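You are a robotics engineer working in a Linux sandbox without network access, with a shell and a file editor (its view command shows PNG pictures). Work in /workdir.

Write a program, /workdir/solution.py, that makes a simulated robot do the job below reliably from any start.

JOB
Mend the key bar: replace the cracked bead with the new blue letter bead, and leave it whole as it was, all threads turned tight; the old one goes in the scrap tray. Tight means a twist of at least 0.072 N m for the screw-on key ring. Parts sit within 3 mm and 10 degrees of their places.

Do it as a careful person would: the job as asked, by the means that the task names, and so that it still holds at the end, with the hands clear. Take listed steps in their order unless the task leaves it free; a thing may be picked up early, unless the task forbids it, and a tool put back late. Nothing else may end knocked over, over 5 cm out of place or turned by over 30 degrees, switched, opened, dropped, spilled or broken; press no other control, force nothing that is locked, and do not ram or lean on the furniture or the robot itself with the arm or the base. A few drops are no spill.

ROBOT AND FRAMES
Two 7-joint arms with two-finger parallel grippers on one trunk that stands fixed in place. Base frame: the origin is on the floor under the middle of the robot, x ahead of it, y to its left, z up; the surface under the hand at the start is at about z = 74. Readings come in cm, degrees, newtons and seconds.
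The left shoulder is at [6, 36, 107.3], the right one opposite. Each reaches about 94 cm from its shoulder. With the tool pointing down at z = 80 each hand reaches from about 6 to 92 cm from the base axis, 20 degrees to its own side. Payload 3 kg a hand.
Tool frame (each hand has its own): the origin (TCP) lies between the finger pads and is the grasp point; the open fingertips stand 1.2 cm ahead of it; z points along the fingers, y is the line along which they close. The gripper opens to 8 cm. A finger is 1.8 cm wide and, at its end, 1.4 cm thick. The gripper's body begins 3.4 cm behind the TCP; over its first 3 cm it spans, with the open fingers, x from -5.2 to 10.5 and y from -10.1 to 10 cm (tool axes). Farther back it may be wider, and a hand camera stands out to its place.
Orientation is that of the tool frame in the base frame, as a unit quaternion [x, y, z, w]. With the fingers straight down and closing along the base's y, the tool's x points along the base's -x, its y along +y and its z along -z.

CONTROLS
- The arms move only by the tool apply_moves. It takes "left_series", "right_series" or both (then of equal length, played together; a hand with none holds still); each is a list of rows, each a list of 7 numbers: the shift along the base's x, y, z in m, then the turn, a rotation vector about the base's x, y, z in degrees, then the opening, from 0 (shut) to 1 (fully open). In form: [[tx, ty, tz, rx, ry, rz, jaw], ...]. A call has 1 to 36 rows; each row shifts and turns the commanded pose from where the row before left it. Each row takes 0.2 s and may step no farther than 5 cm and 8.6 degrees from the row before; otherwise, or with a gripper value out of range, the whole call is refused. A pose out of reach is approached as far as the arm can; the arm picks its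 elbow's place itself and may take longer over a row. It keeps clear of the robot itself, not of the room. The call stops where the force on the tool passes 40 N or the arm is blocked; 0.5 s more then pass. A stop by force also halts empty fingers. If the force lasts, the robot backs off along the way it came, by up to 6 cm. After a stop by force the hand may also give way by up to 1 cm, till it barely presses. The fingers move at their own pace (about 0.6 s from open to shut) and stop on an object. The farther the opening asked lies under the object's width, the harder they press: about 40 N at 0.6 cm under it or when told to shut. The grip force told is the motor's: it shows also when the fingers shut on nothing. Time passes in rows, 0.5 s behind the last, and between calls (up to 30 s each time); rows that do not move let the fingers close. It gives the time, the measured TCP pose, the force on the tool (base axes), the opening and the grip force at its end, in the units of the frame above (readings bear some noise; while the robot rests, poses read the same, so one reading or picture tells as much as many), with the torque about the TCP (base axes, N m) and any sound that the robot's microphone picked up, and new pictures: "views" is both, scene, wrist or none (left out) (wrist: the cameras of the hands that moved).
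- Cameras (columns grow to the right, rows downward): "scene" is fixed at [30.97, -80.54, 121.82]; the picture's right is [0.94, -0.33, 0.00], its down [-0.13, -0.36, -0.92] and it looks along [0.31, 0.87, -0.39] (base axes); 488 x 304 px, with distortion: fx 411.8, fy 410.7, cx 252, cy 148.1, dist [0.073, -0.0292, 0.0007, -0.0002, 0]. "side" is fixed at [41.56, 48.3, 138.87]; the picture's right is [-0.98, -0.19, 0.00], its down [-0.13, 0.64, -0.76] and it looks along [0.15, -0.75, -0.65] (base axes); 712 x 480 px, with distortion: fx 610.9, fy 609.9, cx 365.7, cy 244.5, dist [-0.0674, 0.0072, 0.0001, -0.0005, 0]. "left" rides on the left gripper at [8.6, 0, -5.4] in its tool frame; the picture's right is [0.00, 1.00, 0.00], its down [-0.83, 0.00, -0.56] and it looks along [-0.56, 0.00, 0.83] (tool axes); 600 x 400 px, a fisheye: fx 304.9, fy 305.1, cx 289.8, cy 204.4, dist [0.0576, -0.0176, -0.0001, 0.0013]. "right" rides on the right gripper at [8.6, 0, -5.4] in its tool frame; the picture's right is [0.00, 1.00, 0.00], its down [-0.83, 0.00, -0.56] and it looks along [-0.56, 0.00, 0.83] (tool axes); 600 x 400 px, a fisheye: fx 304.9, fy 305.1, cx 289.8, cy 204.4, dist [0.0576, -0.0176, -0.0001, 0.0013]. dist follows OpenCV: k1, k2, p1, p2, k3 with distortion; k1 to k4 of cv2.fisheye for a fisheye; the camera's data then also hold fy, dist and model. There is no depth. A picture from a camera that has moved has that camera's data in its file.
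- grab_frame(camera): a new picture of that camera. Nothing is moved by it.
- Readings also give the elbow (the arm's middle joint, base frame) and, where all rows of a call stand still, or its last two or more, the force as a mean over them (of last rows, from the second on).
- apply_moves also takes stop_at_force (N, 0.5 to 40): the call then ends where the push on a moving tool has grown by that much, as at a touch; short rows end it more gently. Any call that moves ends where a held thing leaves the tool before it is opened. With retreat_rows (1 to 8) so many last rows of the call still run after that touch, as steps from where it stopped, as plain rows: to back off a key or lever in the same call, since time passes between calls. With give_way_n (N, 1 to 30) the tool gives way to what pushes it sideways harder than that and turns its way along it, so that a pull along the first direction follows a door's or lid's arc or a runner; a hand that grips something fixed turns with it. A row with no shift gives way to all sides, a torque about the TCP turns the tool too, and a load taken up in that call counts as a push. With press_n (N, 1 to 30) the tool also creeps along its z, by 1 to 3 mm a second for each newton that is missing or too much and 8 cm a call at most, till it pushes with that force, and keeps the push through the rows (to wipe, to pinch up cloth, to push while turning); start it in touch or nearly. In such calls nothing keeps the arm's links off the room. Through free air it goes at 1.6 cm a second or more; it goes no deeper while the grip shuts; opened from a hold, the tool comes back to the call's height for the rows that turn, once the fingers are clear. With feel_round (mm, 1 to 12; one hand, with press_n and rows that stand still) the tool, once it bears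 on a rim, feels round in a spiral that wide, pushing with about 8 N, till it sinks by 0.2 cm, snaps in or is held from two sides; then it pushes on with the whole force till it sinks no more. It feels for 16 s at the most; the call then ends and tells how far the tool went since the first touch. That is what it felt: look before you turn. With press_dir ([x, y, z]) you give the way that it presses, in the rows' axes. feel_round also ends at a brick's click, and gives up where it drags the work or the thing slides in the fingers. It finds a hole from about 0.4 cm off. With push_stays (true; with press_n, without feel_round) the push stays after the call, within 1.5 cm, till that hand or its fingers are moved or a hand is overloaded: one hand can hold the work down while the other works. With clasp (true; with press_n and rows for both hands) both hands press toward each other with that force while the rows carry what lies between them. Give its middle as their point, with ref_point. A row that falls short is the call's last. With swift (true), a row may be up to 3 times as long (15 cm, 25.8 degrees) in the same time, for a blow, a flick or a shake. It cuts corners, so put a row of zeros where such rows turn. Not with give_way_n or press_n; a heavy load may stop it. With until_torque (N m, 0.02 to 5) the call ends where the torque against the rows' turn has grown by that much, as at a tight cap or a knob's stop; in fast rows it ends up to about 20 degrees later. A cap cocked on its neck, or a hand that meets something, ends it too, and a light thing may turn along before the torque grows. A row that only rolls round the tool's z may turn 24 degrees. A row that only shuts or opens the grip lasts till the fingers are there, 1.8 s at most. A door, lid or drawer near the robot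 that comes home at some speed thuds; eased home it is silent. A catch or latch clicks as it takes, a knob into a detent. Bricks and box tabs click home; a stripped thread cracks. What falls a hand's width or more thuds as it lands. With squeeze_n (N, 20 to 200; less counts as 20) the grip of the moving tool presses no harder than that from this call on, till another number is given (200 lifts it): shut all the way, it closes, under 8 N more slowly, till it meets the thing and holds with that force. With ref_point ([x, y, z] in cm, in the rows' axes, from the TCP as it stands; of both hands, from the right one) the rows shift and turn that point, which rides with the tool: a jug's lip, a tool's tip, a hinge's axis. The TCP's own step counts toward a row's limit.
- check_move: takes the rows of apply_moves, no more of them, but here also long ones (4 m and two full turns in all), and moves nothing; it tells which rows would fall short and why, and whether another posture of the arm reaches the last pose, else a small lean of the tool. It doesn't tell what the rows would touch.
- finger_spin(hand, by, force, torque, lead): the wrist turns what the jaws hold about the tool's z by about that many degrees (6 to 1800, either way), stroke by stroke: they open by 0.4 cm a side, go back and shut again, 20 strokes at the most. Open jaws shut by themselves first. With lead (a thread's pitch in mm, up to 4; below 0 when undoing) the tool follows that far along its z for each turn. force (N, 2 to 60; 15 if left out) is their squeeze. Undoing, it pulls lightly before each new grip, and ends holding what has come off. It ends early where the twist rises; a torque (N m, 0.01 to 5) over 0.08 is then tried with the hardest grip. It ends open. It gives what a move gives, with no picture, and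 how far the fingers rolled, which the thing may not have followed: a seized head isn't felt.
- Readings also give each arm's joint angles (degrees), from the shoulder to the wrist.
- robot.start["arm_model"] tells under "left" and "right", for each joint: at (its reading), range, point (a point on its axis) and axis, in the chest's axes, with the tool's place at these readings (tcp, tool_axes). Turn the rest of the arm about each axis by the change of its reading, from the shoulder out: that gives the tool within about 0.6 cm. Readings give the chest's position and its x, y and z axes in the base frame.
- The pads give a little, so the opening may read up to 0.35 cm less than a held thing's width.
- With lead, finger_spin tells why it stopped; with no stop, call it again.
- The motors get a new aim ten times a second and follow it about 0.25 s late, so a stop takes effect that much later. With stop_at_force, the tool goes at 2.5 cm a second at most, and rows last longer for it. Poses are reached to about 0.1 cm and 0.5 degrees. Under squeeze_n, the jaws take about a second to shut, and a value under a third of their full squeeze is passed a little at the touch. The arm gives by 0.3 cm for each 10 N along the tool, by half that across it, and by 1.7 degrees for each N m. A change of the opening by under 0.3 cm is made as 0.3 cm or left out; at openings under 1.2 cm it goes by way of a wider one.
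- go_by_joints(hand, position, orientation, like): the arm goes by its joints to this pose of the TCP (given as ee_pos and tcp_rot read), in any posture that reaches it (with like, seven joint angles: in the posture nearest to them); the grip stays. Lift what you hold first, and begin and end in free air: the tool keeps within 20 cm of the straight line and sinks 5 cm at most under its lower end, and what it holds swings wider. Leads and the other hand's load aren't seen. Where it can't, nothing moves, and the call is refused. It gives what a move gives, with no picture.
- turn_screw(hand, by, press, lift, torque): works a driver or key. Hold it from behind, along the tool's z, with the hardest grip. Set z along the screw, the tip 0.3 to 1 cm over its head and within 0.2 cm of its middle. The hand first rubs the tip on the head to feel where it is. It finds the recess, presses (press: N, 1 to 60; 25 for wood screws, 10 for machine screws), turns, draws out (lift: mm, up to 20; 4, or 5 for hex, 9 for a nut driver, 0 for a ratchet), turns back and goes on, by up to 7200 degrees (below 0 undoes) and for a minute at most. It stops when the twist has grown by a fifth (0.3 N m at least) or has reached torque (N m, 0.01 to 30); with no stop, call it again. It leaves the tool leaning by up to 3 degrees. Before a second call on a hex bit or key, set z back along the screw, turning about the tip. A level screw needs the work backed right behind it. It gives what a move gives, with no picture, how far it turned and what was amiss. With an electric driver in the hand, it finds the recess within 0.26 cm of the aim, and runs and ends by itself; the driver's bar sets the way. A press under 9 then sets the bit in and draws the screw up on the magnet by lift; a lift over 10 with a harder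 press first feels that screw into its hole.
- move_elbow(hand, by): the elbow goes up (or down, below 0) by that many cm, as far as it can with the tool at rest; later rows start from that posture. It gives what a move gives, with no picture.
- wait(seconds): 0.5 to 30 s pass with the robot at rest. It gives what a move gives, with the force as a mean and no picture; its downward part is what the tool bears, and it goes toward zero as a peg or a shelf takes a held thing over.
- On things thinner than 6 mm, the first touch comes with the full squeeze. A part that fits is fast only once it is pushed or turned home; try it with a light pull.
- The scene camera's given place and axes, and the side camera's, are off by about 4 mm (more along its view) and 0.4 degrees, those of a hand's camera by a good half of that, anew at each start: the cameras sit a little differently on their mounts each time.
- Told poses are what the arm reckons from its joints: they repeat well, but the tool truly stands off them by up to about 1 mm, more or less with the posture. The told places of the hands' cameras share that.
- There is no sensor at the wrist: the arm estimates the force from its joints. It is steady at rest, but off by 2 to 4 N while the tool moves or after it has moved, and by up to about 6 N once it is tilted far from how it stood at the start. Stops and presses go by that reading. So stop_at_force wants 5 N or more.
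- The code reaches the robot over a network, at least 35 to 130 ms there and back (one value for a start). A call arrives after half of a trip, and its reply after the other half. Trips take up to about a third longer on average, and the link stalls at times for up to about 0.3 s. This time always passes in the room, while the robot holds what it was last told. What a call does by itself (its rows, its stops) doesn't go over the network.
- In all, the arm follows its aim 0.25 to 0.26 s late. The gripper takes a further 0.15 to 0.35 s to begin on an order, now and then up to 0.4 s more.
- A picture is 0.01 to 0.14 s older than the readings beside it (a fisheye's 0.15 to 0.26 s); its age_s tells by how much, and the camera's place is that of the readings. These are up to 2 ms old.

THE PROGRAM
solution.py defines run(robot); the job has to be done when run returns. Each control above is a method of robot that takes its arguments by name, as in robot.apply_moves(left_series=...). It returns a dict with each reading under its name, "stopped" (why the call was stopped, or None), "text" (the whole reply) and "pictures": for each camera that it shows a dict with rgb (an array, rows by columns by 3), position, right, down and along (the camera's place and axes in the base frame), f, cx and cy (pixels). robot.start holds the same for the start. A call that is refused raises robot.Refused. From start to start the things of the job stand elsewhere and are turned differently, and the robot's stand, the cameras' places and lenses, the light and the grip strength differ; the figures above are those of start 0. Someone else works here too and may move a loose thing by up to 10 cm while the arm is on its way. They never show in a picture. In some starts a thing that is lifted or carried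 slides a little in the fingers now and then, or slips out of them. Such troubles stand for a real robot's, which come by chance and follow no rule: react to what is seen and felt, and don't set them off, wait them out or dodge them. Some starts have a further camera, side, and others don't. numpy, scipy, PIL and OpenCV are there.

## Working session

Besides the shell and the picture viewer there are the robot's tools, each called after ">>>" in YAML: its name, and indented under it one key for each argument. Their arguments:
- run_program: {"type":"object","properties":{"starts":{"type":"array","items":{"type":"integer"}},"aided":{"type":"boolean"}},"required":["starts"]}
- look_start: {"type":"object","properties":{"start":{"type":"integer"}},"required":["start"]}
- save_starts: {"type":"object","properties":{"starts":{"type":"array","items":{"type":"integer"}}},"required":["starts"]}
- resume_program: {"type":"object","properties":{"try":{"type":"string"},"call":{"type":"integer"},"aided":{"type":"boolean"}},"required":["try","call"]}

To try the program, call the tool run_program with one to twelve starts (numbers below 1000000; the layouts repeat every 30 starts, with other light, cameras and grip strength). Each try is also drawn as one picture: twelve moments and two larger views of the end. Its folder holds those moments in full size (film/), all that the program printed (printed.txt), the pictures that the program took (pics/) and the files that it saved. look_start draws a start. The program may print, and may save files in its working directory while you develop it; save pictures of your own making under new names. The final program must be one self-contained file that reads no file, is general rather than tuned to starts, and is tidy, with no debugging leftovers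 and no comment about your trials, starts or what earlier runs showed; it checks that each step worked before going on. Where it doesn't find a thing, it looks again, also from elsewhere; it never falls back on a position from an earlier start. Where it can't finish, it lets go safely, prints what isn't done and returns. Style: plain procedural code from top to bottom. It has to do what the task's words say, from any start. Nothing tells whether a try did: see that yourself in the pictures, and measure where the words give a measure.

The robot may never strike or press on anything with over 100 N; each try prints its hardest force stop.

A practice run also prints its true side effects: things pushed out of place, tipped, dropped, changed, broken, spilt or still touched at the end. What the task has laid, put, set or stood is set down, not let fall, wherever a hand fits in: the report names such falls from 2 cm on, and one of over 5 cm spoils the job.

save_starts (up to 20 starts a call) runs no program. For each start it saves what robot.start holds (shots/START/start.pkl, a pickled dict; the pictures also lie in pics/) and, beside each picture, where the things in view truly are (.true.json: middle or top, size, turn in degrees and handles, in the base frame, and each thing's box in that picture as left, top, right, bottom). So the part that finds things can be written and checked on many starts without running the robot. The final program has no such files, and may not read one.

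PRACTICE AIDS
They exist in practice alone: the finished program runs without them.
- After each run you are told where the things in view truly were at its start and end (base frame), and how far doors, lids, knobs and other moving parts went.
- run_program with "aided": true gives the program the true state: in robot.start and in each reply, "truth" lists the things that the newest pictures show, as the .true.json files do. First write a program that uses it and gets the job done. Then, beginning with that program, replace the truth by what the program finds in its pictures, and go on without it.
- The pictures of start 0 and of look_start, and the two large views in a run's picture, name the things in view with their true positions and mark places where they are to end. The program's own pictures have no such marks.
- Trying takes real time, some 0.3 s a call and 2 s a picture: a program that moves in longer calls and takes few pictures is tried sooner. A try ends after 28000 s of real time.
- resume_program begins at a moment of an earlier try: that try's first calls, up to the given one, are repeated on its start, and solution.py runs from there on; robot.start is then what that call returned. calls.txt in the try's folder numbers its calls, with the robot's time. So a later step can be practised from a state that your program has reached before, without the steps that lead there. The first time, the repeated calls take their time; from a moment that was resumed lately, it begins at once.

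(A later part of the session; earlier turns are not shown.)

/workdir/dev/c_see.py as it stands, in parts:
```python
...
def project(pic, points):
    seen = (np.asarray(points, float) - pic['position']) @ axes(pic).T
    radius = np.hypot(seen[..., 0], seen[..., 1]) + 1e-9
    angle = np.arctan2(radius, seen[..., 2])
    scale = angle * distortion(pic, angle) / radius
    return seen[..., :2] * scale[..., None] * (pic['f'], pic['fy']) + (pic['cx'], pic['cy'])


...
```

>>> run_program:
  starts: [436,437,438,439,440,441,442,443,444,445,446,447]

```text
start 436: the program ran to its end; ended at 746 s after 491 calls; force stops 0; side effects: none; picture: runs/070_start436/film.png
truly, at the start (base frame, cm): bead bar middle [68.5, -6.5, 81.0], turned -90.0 degrees; flower bead middle [68.5, -6.5, 77.6], turned -90.0 degrees; letter bead middle [68.5, -6.5, 78.8], turned -90.0 degrees; letter bead middle [68.5, -6.5, 80.2], turned -90.0 degrees; letter bead middle [68.5, -6.5, 81.6], turned -90.0 degrees; letter bead middle [73.7, -4.0, 74.7], turned 67.0 degrees; letter bead middle [68.5, -6.5, 84.4], turned -90.0 degrees; star bead middle [68.6, -6.5, 85.5], turned -90.0 degrees; screw-on key ring middle [68.5, -6.6, 88.0], turned -90.0 degrees; cracked bead middle [68.5, -6.5, 83.0], turned -90.0 degrees; scrap tray top [66.5, 13.5, 74.4], turned -90.0 degrees; spare bead middle [65.5, -28.8, 75.6], turned -86.0 degrees; spare bead middle [65.5, -19.6, 75.6], turned -89.0 degrees; felt bead board middle [65.5, -26.5, 74.5], turned -90.0 degrees; capsule cup middle [55.5, -44.0, 75.3], turned -90.0 degrees; capsule cup middle [65.0, -44.0, 75.3], turned -90.0 degrees
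truly, at the end (base frame, cm): bead bar middle [68.5, -6.6, 81.0], turned -90.0 degrees; flower bead middle [68.5, -6.5, 77.6], turned -90.0 degrees; letter bead middle [68.5, -6.5, 78.8], turned -90.0 degrees; letter bead middle [68.5, -6.5, 80.2], turned -90.0 degrees; letter bead middle [68.5, -6.5, 81.6], turned -90.0 degrees; letter bead middle [68.5, -6.5, 83.0], turned -1.0 degrees; letter bead middle [68.5, -6.5, 84.4], turned -90.0 degrees; star bead middle [68.6, -6.5, 85.5], turned -90.0 degrees; screw-on key ring middle [68.5, -6.6, 88.0], turned -91.0 degrees; cracked bead middle [66.1, 13.6, 75.1], turned 180.0 degrees; scrap tray top [66.5, 13.5, 74.4], turned -90.0 degrees; capsule cup middle [55.5, -44.0, 75.3], turned -90.0 degrees; capsule cup middle [54.5, -52.5, 75.3], turned -90.0 degrees; spare bead middle [65.5, -28.8, 75.6], turned -86.0 degrees; capsule cup middle [65.0, -44.0, 75.3], turned -90.0 degrees; felt bead board middle [65.5, -26.5, 74.5], turned -90.0 degrees
The key bar is mended.

start 437: the program ran to its end; ended at 729 s after 457 calls; force stops 0; side effects: none; picture: runs/070_start437/film.png
truly, at the start (base frame, cm): bead bar middle [58.5, -11.5, 81.0], turned -90.0 degrees; flower bead middle [58.5, -11.5, 77.6], turned -90.0 degrees; letter bead middle [58.5, -11.5, 78.8], turned -90.0 degrees; letter bead middle [58.5, -11.5, 80.2], turned -90.0 degrees; letter bead middle [58.5, -11.5, 81.6], turned -90.0 degrees; letter bead middle [58.1, -18.6, 74.7], turned 171.0 degrees; letter bead middle [58.5, -11.5, 84.4], turned -90.0 degrees; star bead middle [58.6, -11.5, 85.5], turned -90.0 degrees; screw-on key ring middle [58.5, -11.6, 88.0], turned -90.0 degrees; cracked bead middle [58.5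, -11.5, 83.0], turned -90.0 degrees; scrap tray top [56.5, 8.5, 74.4], turned -90.0 degrees; spare bead middle [55.5, -33.8, 75.6], turned -86.0 degrees; capsule cup middle [55.0, -49.0, 75.3], turned -90.0 degrees; felt bead board middle [55.5, -31.5, 74.5], turned -90.0 degrees; capsule cup middle [45.5, -49.0, 75.3], turned -90.0 degrees; scrap tray middle [56.5, 8.5, 75.1], turned -90.0 degrees
truly, at the end (base frame, cm): bead bar middle [58.5, -11.5, 81.0], turned -91.0 degrees; flower bead middle [58.5, -11.5, 77.6], turned -92.0 degrees; letter bead middle [58.5, -11.5, 78.8], turned -92.0 degrees; letter bead middle [58.5, -11.5, 80.2], turned -92.0 degrees; letter bead middle [58.5, -11.5, 81.6], turned -92.0 degrees; letter bead middle [58.4, -11.5, 83.0], turned 89.0 degrees; letter bead middle [58.4, -11.5, 84.4], turned -91.0 degrees; star bead middle [58.6, -11.5, 85.5], turned -90.0 degrees; screw-on key ring middle [58.5, -11.5, 88.0], turned -93.0 degrees; cracked bead middle [56.2, 8.5, 75.1], turned 180.0 degrees; scrap tray top [56.5, 8.5, 74.4], turned -90.0 degrees; spare bead middle [55.5, -33.8, 75.6], turned -86.0 degrees; capsule cup middle [45.5, -49.0, 75.3], turned -90.0 degrees; felt bead board middle [55.5, -31.5, 74.5], turned -90.0 degrees; spare bead middle [55.5, -24.6, 75.6], turned -89.0 degrees; capsule cup middle [55.0, -49.0, 75.3], turned -90.0 degrees
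The key bar is mended.

start 438: the program ran to its end; ended at 639 s after 416 calls; force stops 1, the hardest at 40 N; side effects: none; picture: runs/070_start438/film.png
truly, at the start (base frame, cm): bead bar middle [73.5, -1.5, 81.0], turned -90.0 degrees; flower bead middle [73.5, -1.5, 77.6], turned -90.0 degrees; letter bead middle [73.5, -1.5, 78.8], turned -90.0 degrees; letter bead middle [73.5, -1.5, 80.2], turned -90.0 degrees; letter bead middle [73.5, -1.5, 81.6], turned -90.0 degrees; letter bead middle [63.5, -3.1, 74.7], turned -93.0 degrees; letter bead middle [73.5, -1.5, 84.4], turned -90.0 degrees; star bead middle [73.6, -1.5, 85.5], turned -90.0 degrees; screw-on key ring middle [73.5, -1.6, 88.0], turned -90.0 degrees; cracked bead middle [73.5, -1.5, 83.0], turned -90.0 degrees; scrap tray top [71.5, 18.5, 74.4], turned -90.0 degrees; spare bead middle [70.5, -23.8, 75.6], turned -86.0 degrees; capsule cup middle [60.5, -39.0, 75.3], turned -90.0 degrees; spare bead middle [70.5, -14.6, 75.6], turned -89.0 degrees; felt bead board middle [70.5, -21.5, 74.5], turned -90.0 degrees; capsule cup middle [70.0, -39.0, 75.3], turned -90.0 degrees
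truly, at the end (base frame, cm): bead bar middle [73.5, -1.5, 81.0], turned -90.0 degrees; flower bead middle [73.5, -1.5, 77.6], turned -90.0 degrees; letter bead middle [73.5, -1.5, 78.8], turned -90.0 degrees; letter bead middle [73.5, -1.5, 80.2], turned -90.0 degrees; letter bead middle [73.5, -1.5, 81.6], turned -90.0 degrees; letter bead middle [73.5, -1.5, 83.0], turned -1.0 degrees; letter bead middle [73.5, -1.5, 84.4], turned -91.0 degrees; star bead middle [73.5, -1.5, 85.5], turned -91.0 degrees; screw-on key ring middle [73.5, -1.5, 88.0], turned -90.0 degrees; cracked bead middle [71.4, 18.5, 75.1], turned -150.0 degrees; scrap tray top [71.5, 18.5, 74.4], turned -90.0 degrees; capsule cup middle [60.5, -39.0, 75.3], turned -90.0 degrees; capsule cup middle [59.5, -47.5, 75.3], turned -90.0 degrees; capsule cup middle [70.0, -39.0, 75.3], turned -90.0 degrees
The key bar is mended.

start 439: the program ran to its end; ended at 683 s after 440 calls; force stops 0; side effects: none; picture: runs/070_start439/film.png
truly, at the start (base frame, cm): bead bar middle [63.5, -6.5, 81.0], turned -90.0 degrees; flower bead middle [63.5, -6.5, 77.6], turned -90.0 degrees; letter bead middle [63.5, -6.5, 78.8], turned -90.0 degrees; letter bead middle [63.5, -6.5, 80.2], turned -90.0 degrees; letter bead middle [63.5, -6.5, 81.6], turned -90.0 degrees; letter bead middle [50.4, -34.0, 75.6], turned 150.0 degrees; letter bead middle [63.5, -6.5, 84.4], turned -90.0 degrees; star bead middle [63.6, -6.5, 85.5], turned -90.0 degrees; screw-on key ring middle [63.5, -6.6, 88.0], turned -90.0 degrees; cracked bead middle [63.5, -6.5, 83.0], turned -90.0 degrees; scrap tray top [61.5, 13.5, 74.4], turned -90.0 degrees; spare bead middle [51.3, -30.3, 75.6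], turned -90.0 degrees; scrap tray middle [61.5, 13.5, 75.1], turned -90.0 degrees; spare bead middle [51.9, -21.1, 75.6], turned -93.0 degrees; felt bead board middle [51.5, -28.0, 74.5], turned -94.0 degrees; capsule cup middle [50.5, -44.0, 75.3], turned -90.0 degrees
truly, at the end (base frame, cm): bead bar middle [63.5, -6.5, 81.0], turned -90.0 degrees; flower bead middle [63.5, -6.5, 77.6], turned -89.0 degrees; letter bead middle [63.5, -6.5, 78.8], turned -89.0 degrees; letter bead middle [63.5, -6.5, 80.2], turned -89.0 degrees; letter bead middle [63.5, -6.5, 81.6], turned -89.0 degrees; letter bead middle [63.5, -6.6, 83.0], turned -180.0 degrees; letter bead middle [63.5, -6.5, 84.4], turned -90.0 degrees; star bead middle [63.7, -6.6, 85.5], turned -93.0 degrees; screw-on key ring middle [63.5, -6.6, 88.0], turned -92.0 degrees; cracked bead middle [61.5, 13.6, 75.1], turned -180.0 degrees; scrap tray top [61.5, 13.5, 74.4], turned -90.0 degrees; spare bead middle [51.3, -30.3, 75.6], turned -90.0 degrees; capsule cup middle [50.5, -44.0, 75.3], turned -90.0 degrees; felt bead board middle [51.5, -28.0, 74.5], turned -94.0 degrees; spare bead middle [51.9, -21.1, 75.6], turned -93.0 degrees; capsule cup middle [49.5, -52.5, 75.3], turned -90.0 degrees
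The key bar is mended.

start 440: the program ran to its end; ended at 665 s after 431 calls; force stops 0; side effects: none; picture: runs/070_start440/film.png
truly, at the start (base frame, cm): flower bead middle [73.5, -11.5, 77.6], turned -90.0 degrees; letter bead middle [73.5, -11.5, 78.8], turned -90.0 degrees; letter bead middle [73.5, -11.5, 80.2], turned -90.0 degrees; letter bead middle [73.5, -11.5, 81.6], turned -90.0 degrees; letter bead middle [66.5, -13.5, 74.7], turned -115.0 degrees; letter bead middle [73.5, -11.5, 84.4], turned -90.0 degrees; star bead middle [73.6, -11.5, 85.5], turned -90.0 degrees; screw-on key ring middle [73.5, -11.6, 88.0], turned -90.0 degrees; cracked bead middle [73.5, -11.5, 83.0], turned -90.0 degrees; scrap tray top [71.5, 8.5, 74.4], turned -90.0 degrees; scrap tray middle [71.5, 8.5, 75.1], turned -90.0 degrees; spare bead middle [70.5, -24.6, 75.6], turned -89.0 degrees; spare bead middle [70.5, -33.8, 75.6], turned -86.0 degrees; felt bead board middle [70.5, -31.5, 74.5], turned -90.0 degrees; capsule cup middle [60.5, -49.0, 75.3], turned -90.0 degrees
truly, at the end (base frame, cm): flower bead middle [73.5, -11.5, 77.6], turned -91.0 degrees; letter bead middle [73.5, -11.5, 78.8], turned -91.0 degrees; letter bead middle [73.5, -11.5, 80.2], turned -91.0 degrees; letter bead middle [73.5, -11.5, 81.6], turned -91.0 degrees; letter bead middle [73.5, -11.5, 83.0], turned -1.0 degrees; letter bead middle [73.5, -11.5, 84.4], turned -90.0 degrees; star bead middle [73.6, -11.5, 85.5], turned -91.0 degrees; screw-on key ring middle [73.5, -11.6, 88.0], turned -88.0 degrees; cracked bead middle [71.3, 8.7, 75.1], turned 180.0 degrees; scrap tray top [71.5, 8.5, 74.4], turned -90.0 degrees; capsule cup middle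 [60.5, -49.0, 75.3], turned -90.0 degrees; capsule cup middle [59.5, -57.5, 75.3], turned -90.0 degrees; spare bead middle [70.5, -33.8, 75.6], turned -86.0 degrees
The key bar is mended.

start 441: the program ran to its end; ended at 697 s after 436 calls; force stops 0; side effects: none; picture: runs/070_start441/film.png
truly, at the start (base frame, cm): bead bar middle [63.5, -6.5, 81.0], turned -90.0 degrees; flower bead middle [63.5, -6.5, 77.6], turned -90.0 degrees; letter bead middle [63.5, -6.5, 78.8], turned -90.0 degrees; letter bead middle [63.5, -6.5, 80.2], turned -90.0 degrees; letter bead middle [63.5, -6.5, 81.6], turned -90.0 degrees; letter bead middle [70.9, 1.6, 74.7], turned 103.0 degrees; letter bead middle [63.5, -6.5, 84.4], turned -90.0 degrees; star bead middle [63.6, -6.5, 85.5], turned -90.0 degrees; screw-on key ring middle [63.5, -6.6, 88.0], turned -90.0 degrees; cracked bead middle [63.5, -6.5, 83.0], turned -90.0 degrees; scrap tray top [61.5, 13.5, 74.4], turned -90.0 degrees; spare bead middle [60.5, -28.8, 75.6], turned -86.0 degrees; felt bead board middle [60.5, -26.5, 74.5], turned -90.0 degrees; spare bead middle [60.5, -19.6, 75.6], turned -89.0 degrees; capsule cup middle [50.5, -44.0, 75.3], turned -90.0 degrees; capsule cup middle [60.0, -44.0, 75.3], turned -90.0 degrees
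truly, at the end (base frame, cm): bead bar middle [63.5, -6.5, 81.0], turned -90.0 degrees; flower bead middle [63.5, -6.5, 77.6], turned -90.0 degrees; letter bead middle [63.5, -6.5, 78.8], turned -90.0 degrees; letter bead middle [63.5, -6.5, 80.2], turned -90.0 degrees; letter bead middle [63.5, -6.5, 81.6], turned -90.0 degrees; letter bead middle [63.5, -6.5, 83.0], turned 179.0 degrees; letter bead middle [63.5, -6.5, 84.4], turned -90.0 degrees; star bead middle [63.6, -6.5, 85.5], turned -86.0 degrees; screw-on key ring middle [63.5, -6.5, 88.0], turned -91.0 degrees; cracked bead middle [61.5, 13.5, 75.1], turned 180.0 degrees; scrap tray top [61.5, 13.5, 74.4], turned -90.0 degrees; capsule cup middle [50.5, -44.0, 75.3], turned -90.0 degrees; capsule cup middle [49.5, -52.5, 75.3], turned -90.0 degrees; spare bead middle [60.5, -28.8, 75.6], turned -86.0 degrees; capsule cup middle [60.0, -44.0, 75.3], turned -90.0 degrees; felt bead board middle [60.5, -26.5, 74.5], turned -90.0 degrees
The key bar is mended.

start 442: the program ran to its end; ended at 657 s after 442 calls; force stops 0; side effects: none; picture: runs/070_start442/film.png
truly, at the start (base frame, cm): bead bar middle [63.5, -6.5, 81.0], turned -90.0 degrees; flower bead middle [63.5, -6.5, 77.6], turned -90.0 degrees; letter bead middle [63.5, -6.5, 78.8], turned -90.0 degrees; letter bead middle [63.5, -6.5, 80.2], turned -90.0 degrees; letter bead middle [63.5, -6.5, 81.6], turned -90.0 degrees; letter bead middle [55.7, -3.4, 74.7], turned -120.0 degrees; letter bead middle [63.5, -6.5, 84.4], turned -90.0 degrees; star bead middle [63.6, -6.5, 85.5], turned -90.0 degrees; screw-on key ring middle [63.5, -6.6, 88.0], turned -90.0 degrees; cracked bead middle [63.5, -6.5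, 83.0], turned -90.0 degrees; scrap tray top [61.5, 13.5, 74.4], turned -90.0 degrees; spare bead middle [60.5, -28.8, 75.6], turned -86.0 degrees; spare bead middle [60.5, -19.6, 75.6], turned -89.0 degrees; felt bead board middle [60.5, -26.5, 74.5], turned -90.0 degrees; capsule cup middle [50.5, -44.0, 75.3], turned -90.0 degrees; scrap tray middle [61.5, 13.5, 75.1], turned -90.0 degrees
truly, at the end (base frame, cm): bead bar middle [63.5, -6.5, 81.0], turned -91.0 degrees; flower bead middle [63.5, -6.5, 77.6], turned -91.0 degrees; letter bead middle [63.5, -6.5, 78.8], turned -91.0 degrees; letter bead middle [63.5, -6.5, 80.2], turned -91.0 degrees; letter bead middle [63.5, -6.5, 81.6], turned -91.0 degrees; letter bead middle [63.5, -6.5, 83.0], turned 2.0 degrees; letter bead middle [63.5, -6.5, 84.4], turned -90.0 degrees; star bead middle [63.6, -6.5, 85.5], turned -91.0 degrees; screw-on key ring middle [63.5, -6.6, 88.0], turned -90.0 degrees; cracked bead middle [61.6, 13.6, 75.1], turned 180.0 degrees; scrap tray top [61.5, 13.5, 74.4], turned -90.0 degrees; capsule cup middle [50.5, -44.0, 75.3], turned -90.0 degrees; capsule cup middle [49.5, -52.5, 75.3], turned -90.0 degrees; spare bead middle [60.5, -28.8, 75.6], turned -86.0 degrees; capsule cup middle [60.0, -44.0, 75.3], turned -90.0 degrees; felt bead board middle [60.5, -26.5, 74.5], turned -90.0 degrees
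The key bar is mended.

start 443: the program ran to its end; ended at 746 s after 509 calls; force stops 0; side effects: none; picture: runs/070_start443/film.png
truly, at the start (base frame, cm): bead bar middle [63.5, -21.5, 81.0], turned -90.0 degrees; flower bead middle [63.5, -21.5, 77.6], turned -90.0 degrees; letter bead middle [63.5, -21.5, 78.8], turned -90.0 degrees; letter bead middle [63.5, -21.5, 80.2], turned -90.0 degrees; letter bead middle [63.5, -21.5, 81.6], turned -90.0 degrees; letter bead middle [57.8, -14.7, 74.7], turned 159.0 degrees; letter bead middle [63.5, -21.5, 84.4], turned -90.0 degrees; star bead middle [63.6, -21.5, 85.5], turned -90.0 degrees; screw-on key ring middle [63.5, -21.6, 88.0], turned -90.0 degrees; cracked bead middle [63.5, -21.5, 83.0], turned -90.0 degrees; scrap tray top [72.1, -22.9, 74.4], turned -172.0 degrees; spare bead middle [60.5, -43.8, 75.6], turned -86.0 degrees; capsule cup middle [50.5, -59.0, 75.3], turned -90.0 degrees; felt bead board middle [60.5, -41.5, 74.5], turned -90.0 degrees; spare bead middle [60.5, -34.6, 75.6], turned -89.0 degrees; capsule cup middle [60.0, -59.0, 75.3], turned -90.0 degrees
truly, at the end (base frame, cm): bead bar middle [63.5, -21.5, 81.0], turned -89.0 degrees; flower bead middle [63.5, -21.6, 77.6], turned -90.0 degrees; letter bead middle [63.5, -21.6, 78.8], turned -90.0 degrees; letter bead middle [63.5, -21.6, 80.2], turned -90.0 degrees; letter bead middle [63.5, -21.6, 81.6], turned -90.0 degrees; letter bead middle [63.5, -21.6, 83.0], turned -89.0 degrees; letter bead middle [63.4, -21.6, 84.4], turned -90.0 degrees; star bead middle [63.5, -21.7, 85.5], turned -51.0 degrees; screw-on key ring middle [63.5, -21.6, 88.0], turned -90.0 degrees; cracked bead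 middle [72.1, -22.9, 75.1], turned -155.0 degrees; scrap tray top [72.1, -22.9, 74.4], turned -172.0 degrees; spare bead middle [60.5, -34.6, 75.6], turned -89.0 degrees; spare bead middle [60.5, -43.8, 75.6], turned -86.0 degrees; felt bead board middle [60.5, -41.5, 74.5], turned -90.0 degrees; capsule cup middle [50.5, -59.0, 75.3], turned -90.0 degrees
The key bar is mended.

start 444: the program ran to its end; ended at 687 s after 468 calls; force stops 0; side effects: none; picture: runs/070_start444/film.png
truly, at the start (base frame, cm): bead bar middle [63.5, -6.5, 81.0], turned -90.0 degrees; flower bead middle [63.5, -6.5, 77.6], turned -90.0 degrees; letter bead middle [63.5, -6.5, 78.8], turned -90.0 degrees; letter bead middle [63.5, -6.5, 80.2], turned -90.0 degrees; letter bead middle [63.5, -6.5, 81.6], turned -90.0 degrees; letter bead middle [74.3, -25.1, 75.6], turned 96.0 degrees; letter bead middle [63.5, -6.5, 84.4], turned -90.0 degrees; star bead middle [63.6, -6.5, 85.5], turned -90.0 degrees; screw-on key ring middle [63.5, -6.6, 88.0], turned -90.0 degrees; cracked bead middle [63.5, -6.5, 83.0], turned -90.0 degrees; scrap tray top [71.3, -3.7, 74.4], turned 114.0 degrees; spare bead middle [65.0, -18.4, 75.6], turned -83.0 degrees; spare bead middle [66.0, -27.6, 75.6], turned -80.0 degrees; capsule cup middle [50.5, -44.0, 75.3], turned -90.0 degrees; felt bead board middle [65.8, -25.3, 74.5], turned -84.0 degrees; capsule cup middle [60.0, -44.0, 75.3], turned -90.0 degrees
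truly, at the end (base frame, cm): bead bar middle [63.5, -6.5, 81.0], turned -92.0 degrees; flower bead middle [63.5, -6.5, 77.6], turned -92.0 degrees; letter bead middle [63.5, -6.5, 78.8], turned -92.0 degrees; letter bead middle [63.5, -6.5, 80.2], turned -92.0 degrees; letter bead middle [63.5, -6.5, 81.6], turned -92.0 degrees; letter bead middle [63.6, -6.6, 83.0], turned 179.0 degrees; letter bead middle [63.6, -6.6, 84.4], turned -91.0 degrees; star bead middle [63.6, -6.6, 85.5], turned -91.0 degrees; screw-on key ring middle [63.5, -6.6, 88.0], turned -91.0 degrees; cracked bead middle [71.1, -3.8, 75.1], turned 175.0 degrees; scrap tray top [71.3, -3.7, 74.4], turned 114.0 degrees; capsule cup middle [50.5, -44.0, 75.3], turned -90.0 degrees; capsule cup middle [49.5, -52.5, 75.3], turned -90.0 degrees; capsule cup middle [60.0, -44.0, 75.3], turned -90.0 degrees; capsule cup middle [59.0, -52.5, 75.3], turned -90.0 degrees; spare bead middle [66.0, -27.6, 75.6], turned -80.0 degrees
The key bar is mended.

start 445: the program ran to its end; ended at 660 s after 437 calls; force stops 0; side effects: none; picture: runs/070_start445/film.png
truly, at the start (base frame, cm): bead bar middle [73.5, -11.5, 81.0], turned -90.0 degrees; flower bead middle [73.5, -11.5, 77.6], turned -90.0 degrees; letter bead middle [73.5, -11.5, 78.8], turned -90.0 degrees; letter bead middle [73.5, -11.5, 80.2], turned -90.0 degrees; letter bead middle [73.5, -11.5, 81.6], turned -90.0 degrees; letter bead middle [72.4, -34.2, 75.6], turned -14.0 degrees; letter bead middle [73.5, -11.5, 84.4], turned -90.0 degrees; star bead middle [73.6, -11.5, 85.5], turned -90.0 degrees; screw-on key ring middle [73.5, -11.6, 88.0], turned -90.0 degrees; cracked bead middle [73.5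, -11.5, 83.0], turned -90.0 degrees; scrap tray top [71.5, 8.5, 74.4], turned -90.0 degrees; spare bead middle [63.3, -23.4, 75.6], turned -66.0 degrees; spare bead middle [67.0, -31.9, 75.6], turned -63.0 degrees; felt bead board middle [66.1, -29.8, 74.5], turned -67.0 degrees; scrap tray middle [71.5, 8.5, 75.1], turned -90.0 degrees; capsule cup middle [60.5, -49.0, 75.3], turned -90.0 degrees
truly, at the end (base frame, cm): bead bar middle [73.5, -11.5, 81.0], turned -89.0 degrees; flower bead middle [73.5, -11.5, 77.6], turned -90.0 degrees; letter bead middle [73.5, -11.5, 78.8], turned -90.0 degrees; letter bead middle [73.5, -11.5, 80.2], turned -90.0 degrees; letter bead middle [73.5, -11.5, 81.6], turned -90.0 degrees; letter bead middle [73.5, -11.5, 83.0], turned 0.0 degrees; letter bead middle [73.5, -11.5, 84.4], turned -90.0 degrees; star bead middle [73.6, -11.5, 85.5], turned -88.0 degrees; screw-on key ring middle [73.5, -11.6, 88.0], turned -89.0 degrees; cracked bead middle [71.3, 8.7, 75.1], turned -179.0 degrees; scrap tray top [71.5, 8.5, 74.4], turned -90.0 degrees; capsule cup middle [60.5, -49.0, 75.3], turned -90.0 degrees; spare bead middle [63.3, -23.4, 75.6], turned -66.0 degrees; spare bead middle [67.0, -31.9, 75.6], turned -63.0 degrees; felt bead board middle [66.1, -29.8, 74.5], turned -67.0 degrees; capsule cup middle [59.5, -57.5, 75.3], turned -90.0 degrees
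The key bar is mended.

start 446: the program ran to its end; ended at 641 s after 413 calls; force stops 0; side effects: none; picture: runs/070_start446/film.png
truly, at the start (base frame, cm): flower bead middle [63.5, -16.5, 77.6], turned -90.0 degrees; letter bead middle [63.5, -16.5, 78.8], turned -90.0 degrees; letter bead middle [63.5, -16.5, 80.2], turned -90.0 degrees; letter bead middle [63.5, -16.5, 81.6], turned -90.0 degrees; letter bead middle [53.0, -33.8, 75.6], turned -11.0 degrees; letter bead middle [63.5, -16.5, 84.4], turned -90.0 degrees; star bead middle [63.6, -16.5, 85.5], turned -90.0 degrees; screw-on key ring middle [63.5, -16.6, 88.0], turned -90.0 degrees; cracked bead middle [63.5, -16.5, 83.0], turned -90.0 degrees; scrap tray top [61.5, 3.5, 74.4], turned -90.0 degrees; spare bead middle [59.1, -38.9, 75.6], turned -67.0 degrees; scrap tray middle [61.5, 3.5, 75.1], turned -90.0 degrees; spare bead middle [56.1, -30.2, 75.6], turned -70.0 degrees; felt bead board middle [58.3, -36.7, 74.5], turned -71.0 degrees; capsule cup middle [60.0, -54.0, 75.3], turned -90.0 degrees; capsule cup middle [50.5, -54.0, 75.3], turned -90.0 degrees
truly, at the end (base frame, cm): flower bead middle [63.5, -16.5, 77.6], turned -90.0 degrees; letter bead middle [63.5, -16.5, 78.8], turned -90.0 degrees; letter bead middle [63.5, -16.5, 80.2], turned -90.0 degrees; letter bead middle [63.5, -16.5, 81.6], turned -90.0 degrees; letter bead middle [63.5, -16.5, 83.0], turned -1.0 degrees; letter bead middle [63.5, -16.5, 84.4], turned -91.0 degrees; star bead middle [63.6, -16.5, 85.5], turned -88.0 degrees; screw-on key ring middle [63.5, -16.5, 88.0], turned -88.0 degrees; cracked bead middle [61.4, 3.2, 75.1], turned 180.0 degrees; scrap tray top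 [61.5, 3.5, 74.4], turned -90.0 degrees; spare bead middle [56.1, -30.2, 75.6], turned -70.0 degrees; spare bead middle [59.1, -38.9, 75.6], turned -67.0 degrees; felt bead board middle [58.3, -36.7, 74.5], turned -71.0 degrees; capsule cup middle [50.5, -54.0, 75.3], turned -90.0 degrees; capsule cup middle [60.0, -54.0, 75.3], turned -90.0 degrees; capsule cup middle [49.5, -62.5, 75.3], turned -90.0 degrees
The key bar is mended.

start 447: the program ran to its end; ended at 676 s after 431 calls; force stops 0; side effects: none; picture: runs/070_start447/film.png
truly, at the start (base frame, cm): flower bead middle [73.5, -16.5, 77.6], turned -90.0 degrees; letter bead middle [73.5, -16.5, 78.8], turned -90.0 degrees; letter bead middle [73.5, -16.5, 80.2], turned -90.0 degrees; letter bead middle [73.5, -16.5, 81.6], turned -90.0 degrees; letter bead middle [78.9, -20.0, 74.7], turned -76.0 degrees; letter bead middle [73.5, -16.5, 84.4], turned -90.0 degrees; star bead middle [73.6, -16.5, 85.5], turned -90.0 degrees; screw-on key ring middle [73.5, -16.6, 88.0], turned -90.0 degrees; cracked bead middle [73.5, -16.5, 83.0], turned -90.0 degrees; scrap tray top [71.5, 3.5, 74.4], turned -90.0 degrees; capsule cup middle [60.5, -54.0, 75.3], turned -90.0 degrees; spare bead middle [70.5, -38.8, 75.6], turned -86.0 degrees; spare bead middle [70.5, -29.6, 75.6], turned -89.0 degrees; felt bead board middle [70.5, -36.5, 74.5], turned -90.0 degrees; capsule cup middle [70.0, -54.0, 75.3], turned -90.0 degrees; capsule cup middle [59.5, -62.5, 75.3], turned -90.0 degrees
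truly, at the end (base frame, cm): flower bead middle [73.5, -16.5, 77.6], turned -90.0 degrees; letter bead middle [73.5, -16.5, 78.8], turned -90.0 degrees; letter bead middle [73.5, -16.5, 80.2], turned -90.0 degrees; letter bead middle [73.5, -16.5, 81.6], turned -90.0 degrees; letter bead middle [73.5, -16.6, 83.0], turned -1.0 degrees; letter bead middle [73.5, -16.6, 84.4], turned -90.0 degrees; star bead middle [73.6, -16.6, 85.5], turned -93.0 degrees; screw-on key ring middle [73.5, -16.6, 88.0], turned -96.0 degrees; cracked bead middle [71.4, 3.4, 75.1], turned 179.0 degrees; scrap tray top [71.5, 3.5, 74.4], turned -90.0 degrees; capsule cup middle [60.5, -54.0, 75.3], turned -90.0 degrees; spare bead middle [70.5, -38.8, 75.6], turned -86.0 degrees
The key bar is mended.
```

```bash
cd /workdir; tail -75 runs/070_start443/calls.txt | awk '{printf "%s:%s:%s  ",$1,$2,$4}'; echo; grep -n wait runs/070_start4*/calls.txt; ls runs/070_start443/pics/*.png | tail -16; cat > dev/lastpics.py <<'E'
import sys,glob,json,numpy as np,cv2
from PIL import Image, ImageDraw
sys.path.insert(0,'/workdir'); import final_candidate_3 as S
def load(f):
    j=json.load(open(f[:-3]+'json')); j={k:(np.array(v) if isinstance(v,list) else v) for k,v in j.items()}
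    j['rgb']=np.array(Image.open(f).convert('RGB')); return j
d=sys.argv[1]; rod=np.array([float(x) for x in sys.argv[2:4]]); n=int(sys.argv[4])
fs=sorted(glob.glob(f'runs/{d}/pics/*_right.png'),key=lambda f:int(f.split('/')[-1].split('_')[0]))
T=[]
for f in fs[5:7]+fs[-n:]:
    p=load(f); c=S.project(p,np.array([*rod,86.])).astype(int)
    im=np.pad(p['rgb'],((200,200),(200,200),(0,0)))[c[1]+150:c[1]+260,c[0]+160:c[0]+240]
    im=Image.fromarray(cv2.resize(im,None,fx=3.5,fy=3.5,interpolation=cv2.INTER_CUBIC)); ImageDraw.Draw(im).text((2,2),f.split('/')[-1],fill=(0,0,0)); T.append(np.array(im))
while len(T)%6: T.append(T[0]*0)
Image.fromarray(np.vstack([np.hstack(T[i:i+6]) for i in range(0,len(T),6)])).save('v/last.png')
E
python3 dev/lastpics.py 070_start443 63.5 -21.5 16
```

```text
435:612.6:finger_spin  436:613.9:apply_moves  437:614.6:apply_moves  438:616.8:apply_moves  439:618.1:apply_moves  440:626.5:finger_spin  441:627.5:apply_moves  442:628.2:apply_moves  443:630.4:apply_moves  444:631.8:apply_moves  445:639.9:finger_spin  446:641.1:apply_moves  447:641.9:apply_moves  448:644.1:apply_moves  449:645.4:apply_moves  450:660.7:finger_spin  451:662.0:apply_moves  452:673.7:finger_spin  453:675.0:apply_moves  454:679.0:apply_moves  455:679.7:apply_moves  456:680.5:apply_moves  457:680.8:grab_frame  458:682.4:apply_moves  459:682.7:grab_frame  460:682.9:check_move  461:683.0:check_move  462:683.0:check_move  463:685.4:apply_moves  464:689.4:apply_moves  465:690.8:apply_moves  466:692.2:apply_moves  467:693.5:apply_moves  468:694.7:apply_moves  469:696.0:apply_moves  470:697.4:apply_moves  471:698.3:apply_moves  472:701.9:apply_moves  473:702.6:apply_moves  474:703.4:apply_moves  475:703.8:grab_frame  476:705.1:apply_moves  477:705.5:grab_frame  478:705.6:check_move  479:705.7:check_move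  480:705.7:check_move  481:708.0:apply_moves  482:711.4:apply_moves  483:712.8:apply_moves  484:714.6:apply_moves  485:715.8:apply_moves  486:717.0:apply_moves  487:718.3:apply_moves  488:719.5:apply_moves  489:719.5:check_move  490:719.6:check_move  491:719.6:check_move  492:720.4:apply_moves  493:724.5:apply_moves  494:725.8:apply_moves  495:727.5:apply_moves  496:728.9:apply_moves  497:730.2:apply_moves  498:731.6:apply_moves  499:732.7:apply_moves  500:733.7:apply_moves  501:737.3:apply_moves  502:738.0:apply_moves  503:738.8:apply_moves  504:739.1:grab_frame  505:740.5:apply_moves  506:740.9:grab_frame  507:741.8:apply_moves  508:743.2:apply_moves  509:746.1:apply_moves  
runs/070_start443/calls.txt:296:296 375.2 s wait
runs/070_start443/calls.txt:319:319 401.7 s wait
runs/070_start443/pics/387_right.png
runs/070_start443/pics/400_right.png
runs/070_start443/pics/402_right.png
runs/070_start443/pics/406_right.png
runs/070_start443/pics/408_right.png
runs/070_start443/pics/413_right.png
runs/070_start443/pics/416_right.png
runs/070_start443/pics/423_right.png
runs/070_start443/pics/432_right.png
runs/070_start443/pics/434_right.png
runs/070_start443/pics/508_right.png
runs/070_start443/pics/510_right.png
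runs/070_start443/pics/526_right.png
runs/070_start443/pics/528_right.png
runs/070_start443/pics/556_right.png
runs/070_start443/pics/558_right.png
```

View /workdir/v/last.png

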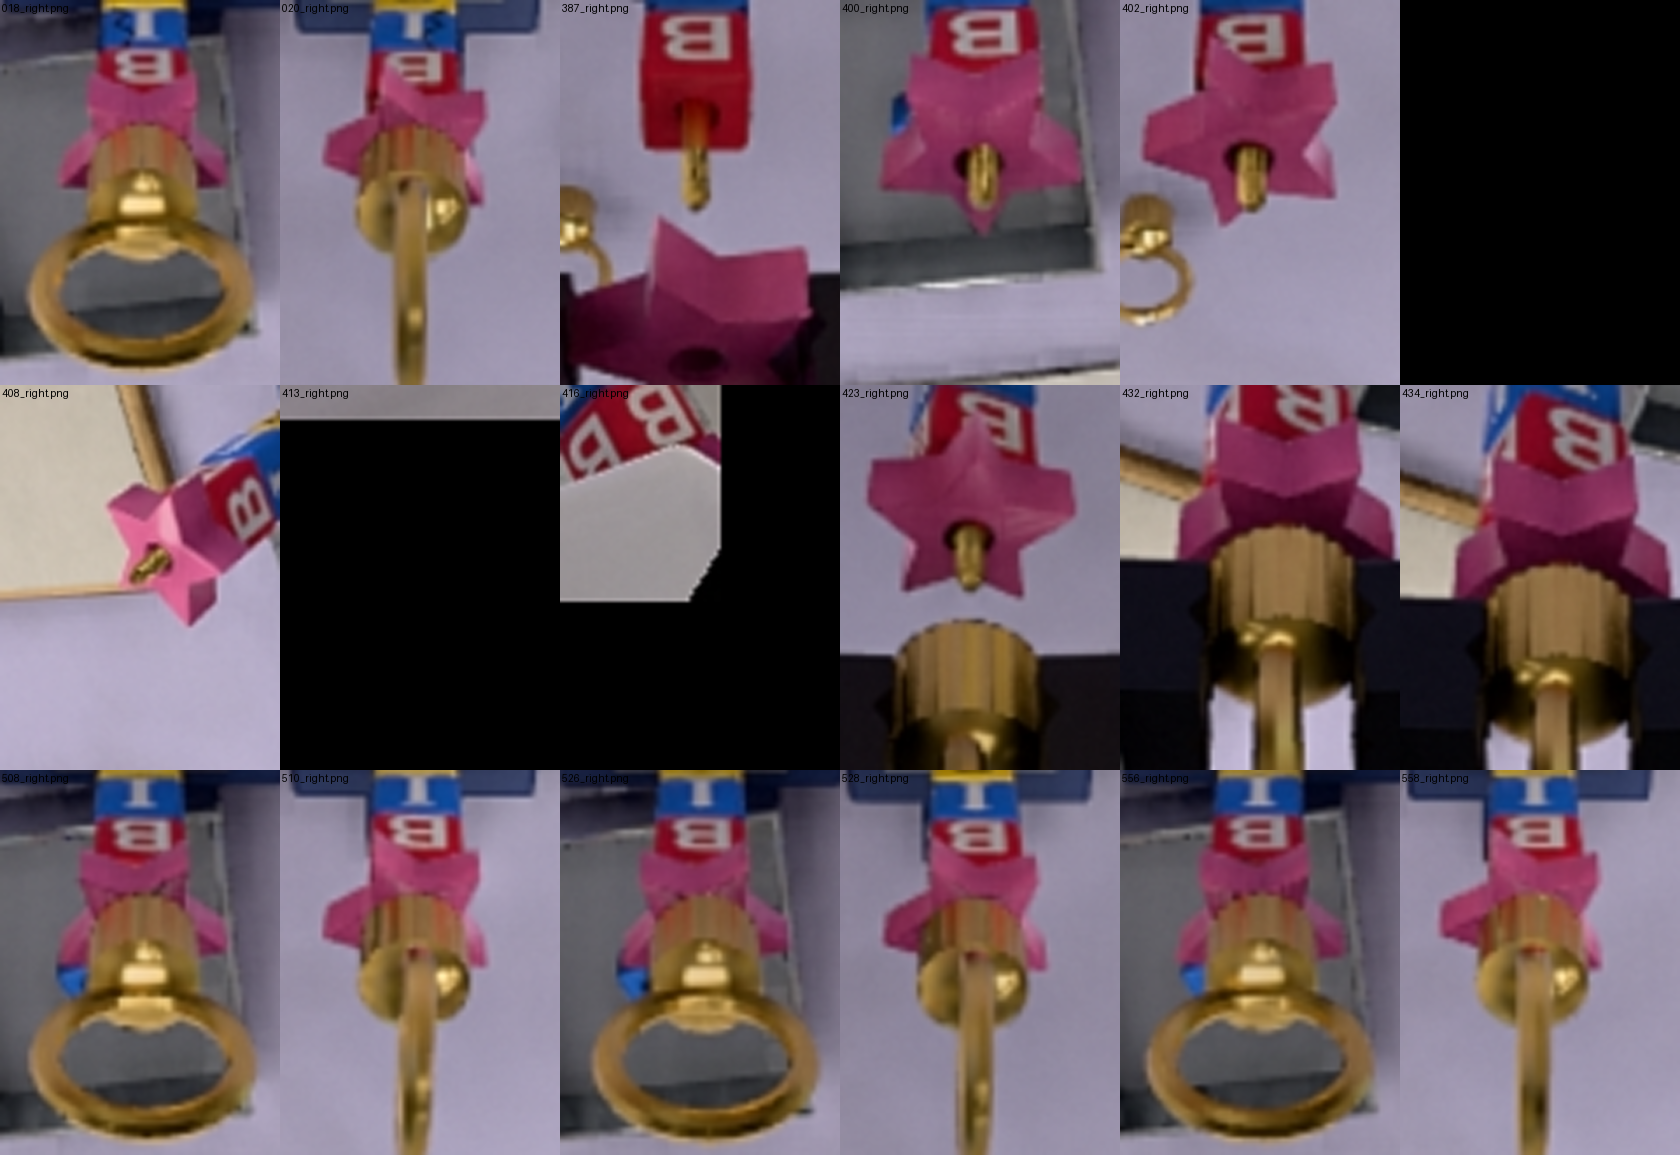

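```bash
cd /workdir; sed -n '280,375p' runs/070_start443/calls.txt | awk '{printf "%s:%s:%s ",$1,$2,substr($4,1,5)}'; echo; python3 - <<'E'
import glob
from PIL import Image, ImageDraw
d='runs/070_start443'
grabs=[int(l.split()[0]) for l in open(d+'/calls.txt') if 'grab_frame' in l]
fs=sorted(f for f in glob.glob(d+'/pics/*.png') if '/000_' not in f)
S=[(g,f) for g,f in zip(grabs,fs) if 282<g<362]; print(len(S))
W=Image.new('RGB',(450*4,300*((len(S)+3)//4)))
for i,(g,f) in enumerate(S):
    im=Image.open(f).resize((450,300)); ImageDraw.Draw(im).text((2,2),f'{g}',fill=(0,0,0)); W.paste(im,((i%4)*450,(i//4)*300))
W.save('v/last.png')
E
```

```text
280:357.7:grab_ 281:358.2:check 282:359.4:apply 283:360.1:apply 284:361.6:apply 285:361.9:grab_ 286:363.3:apply 287:363.6:grab_ 288:364.6:apply 289:365.6:apply 290:367.4:apply 291:368.1:apply 292:368.9:apply 293:370.8:apply 294:372.0:apply 295:374.0:apply 296:375.2:wait 297:375.6:grab_ 298:378.6:apply 299:379.3:apply 300:380.1:apply 301:380.4:grab_ 302:381.8:apply 303:382.1:grab_ 304:383.6:apply 305:386.5:apply 306:387.3:apply 307:388.1:apply 308:388.4:grab_ 309:389.8:apply 310:390.1:grab_ 311:390.4:check 312:391.2:apply 313:393.1:apply 314:394.7:apply 315:396.7:apply 316:398.0:apply 317:398.2:check 318:400.6:apply 319:401.7:wait 320:403.3:apply 321:404.6:apply 322:405.4:apply 323:406.1:apply 324:406.5:grab_ 325:407.9:apply 326:408.2:grab_ 327:408.6:check 328:409.7:apply 329:413.0:apply 330:413.8:apply 331:414.5:apply 332:414.9:grab_ 333:416.2:apply 334:416.6:grab_ 335:417.6:apply 336:418.8:apply 337:420.5:apply 338:421.3:apply 339:422.0:apply 340:422.8:apply 341:423.6:apply 342:425.7:apply 343:426.8:apply 344:430.9:apply 345:431.3:grab_ 346:432.1:apply 347:432.8:apply 348:433.6:apply 349:434.3:apply 350:437.1:apply 351:437.9:apply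 352:439.4:apply 353:440.4:apply 354:443.8:apply 355:444.5:apply 356:445.3:apply 357:445.6:grab_ 358:447.0:apply 359:447.4:grab_ 360:449.8:apply 361:450.6:apply 362:451.3:apply 363:451.7:grab_ 364:453.2:apply 365:453.6:grab_ 366:456.1:check 367:456.9:apply 368:458.3:apply 369:459.6:apply 370:460.0:grab_ 371:461.4:apply 372:461.7:grab_ 373:465.2:apply 374:466.2:apply 375:467.9:apply 
14
```

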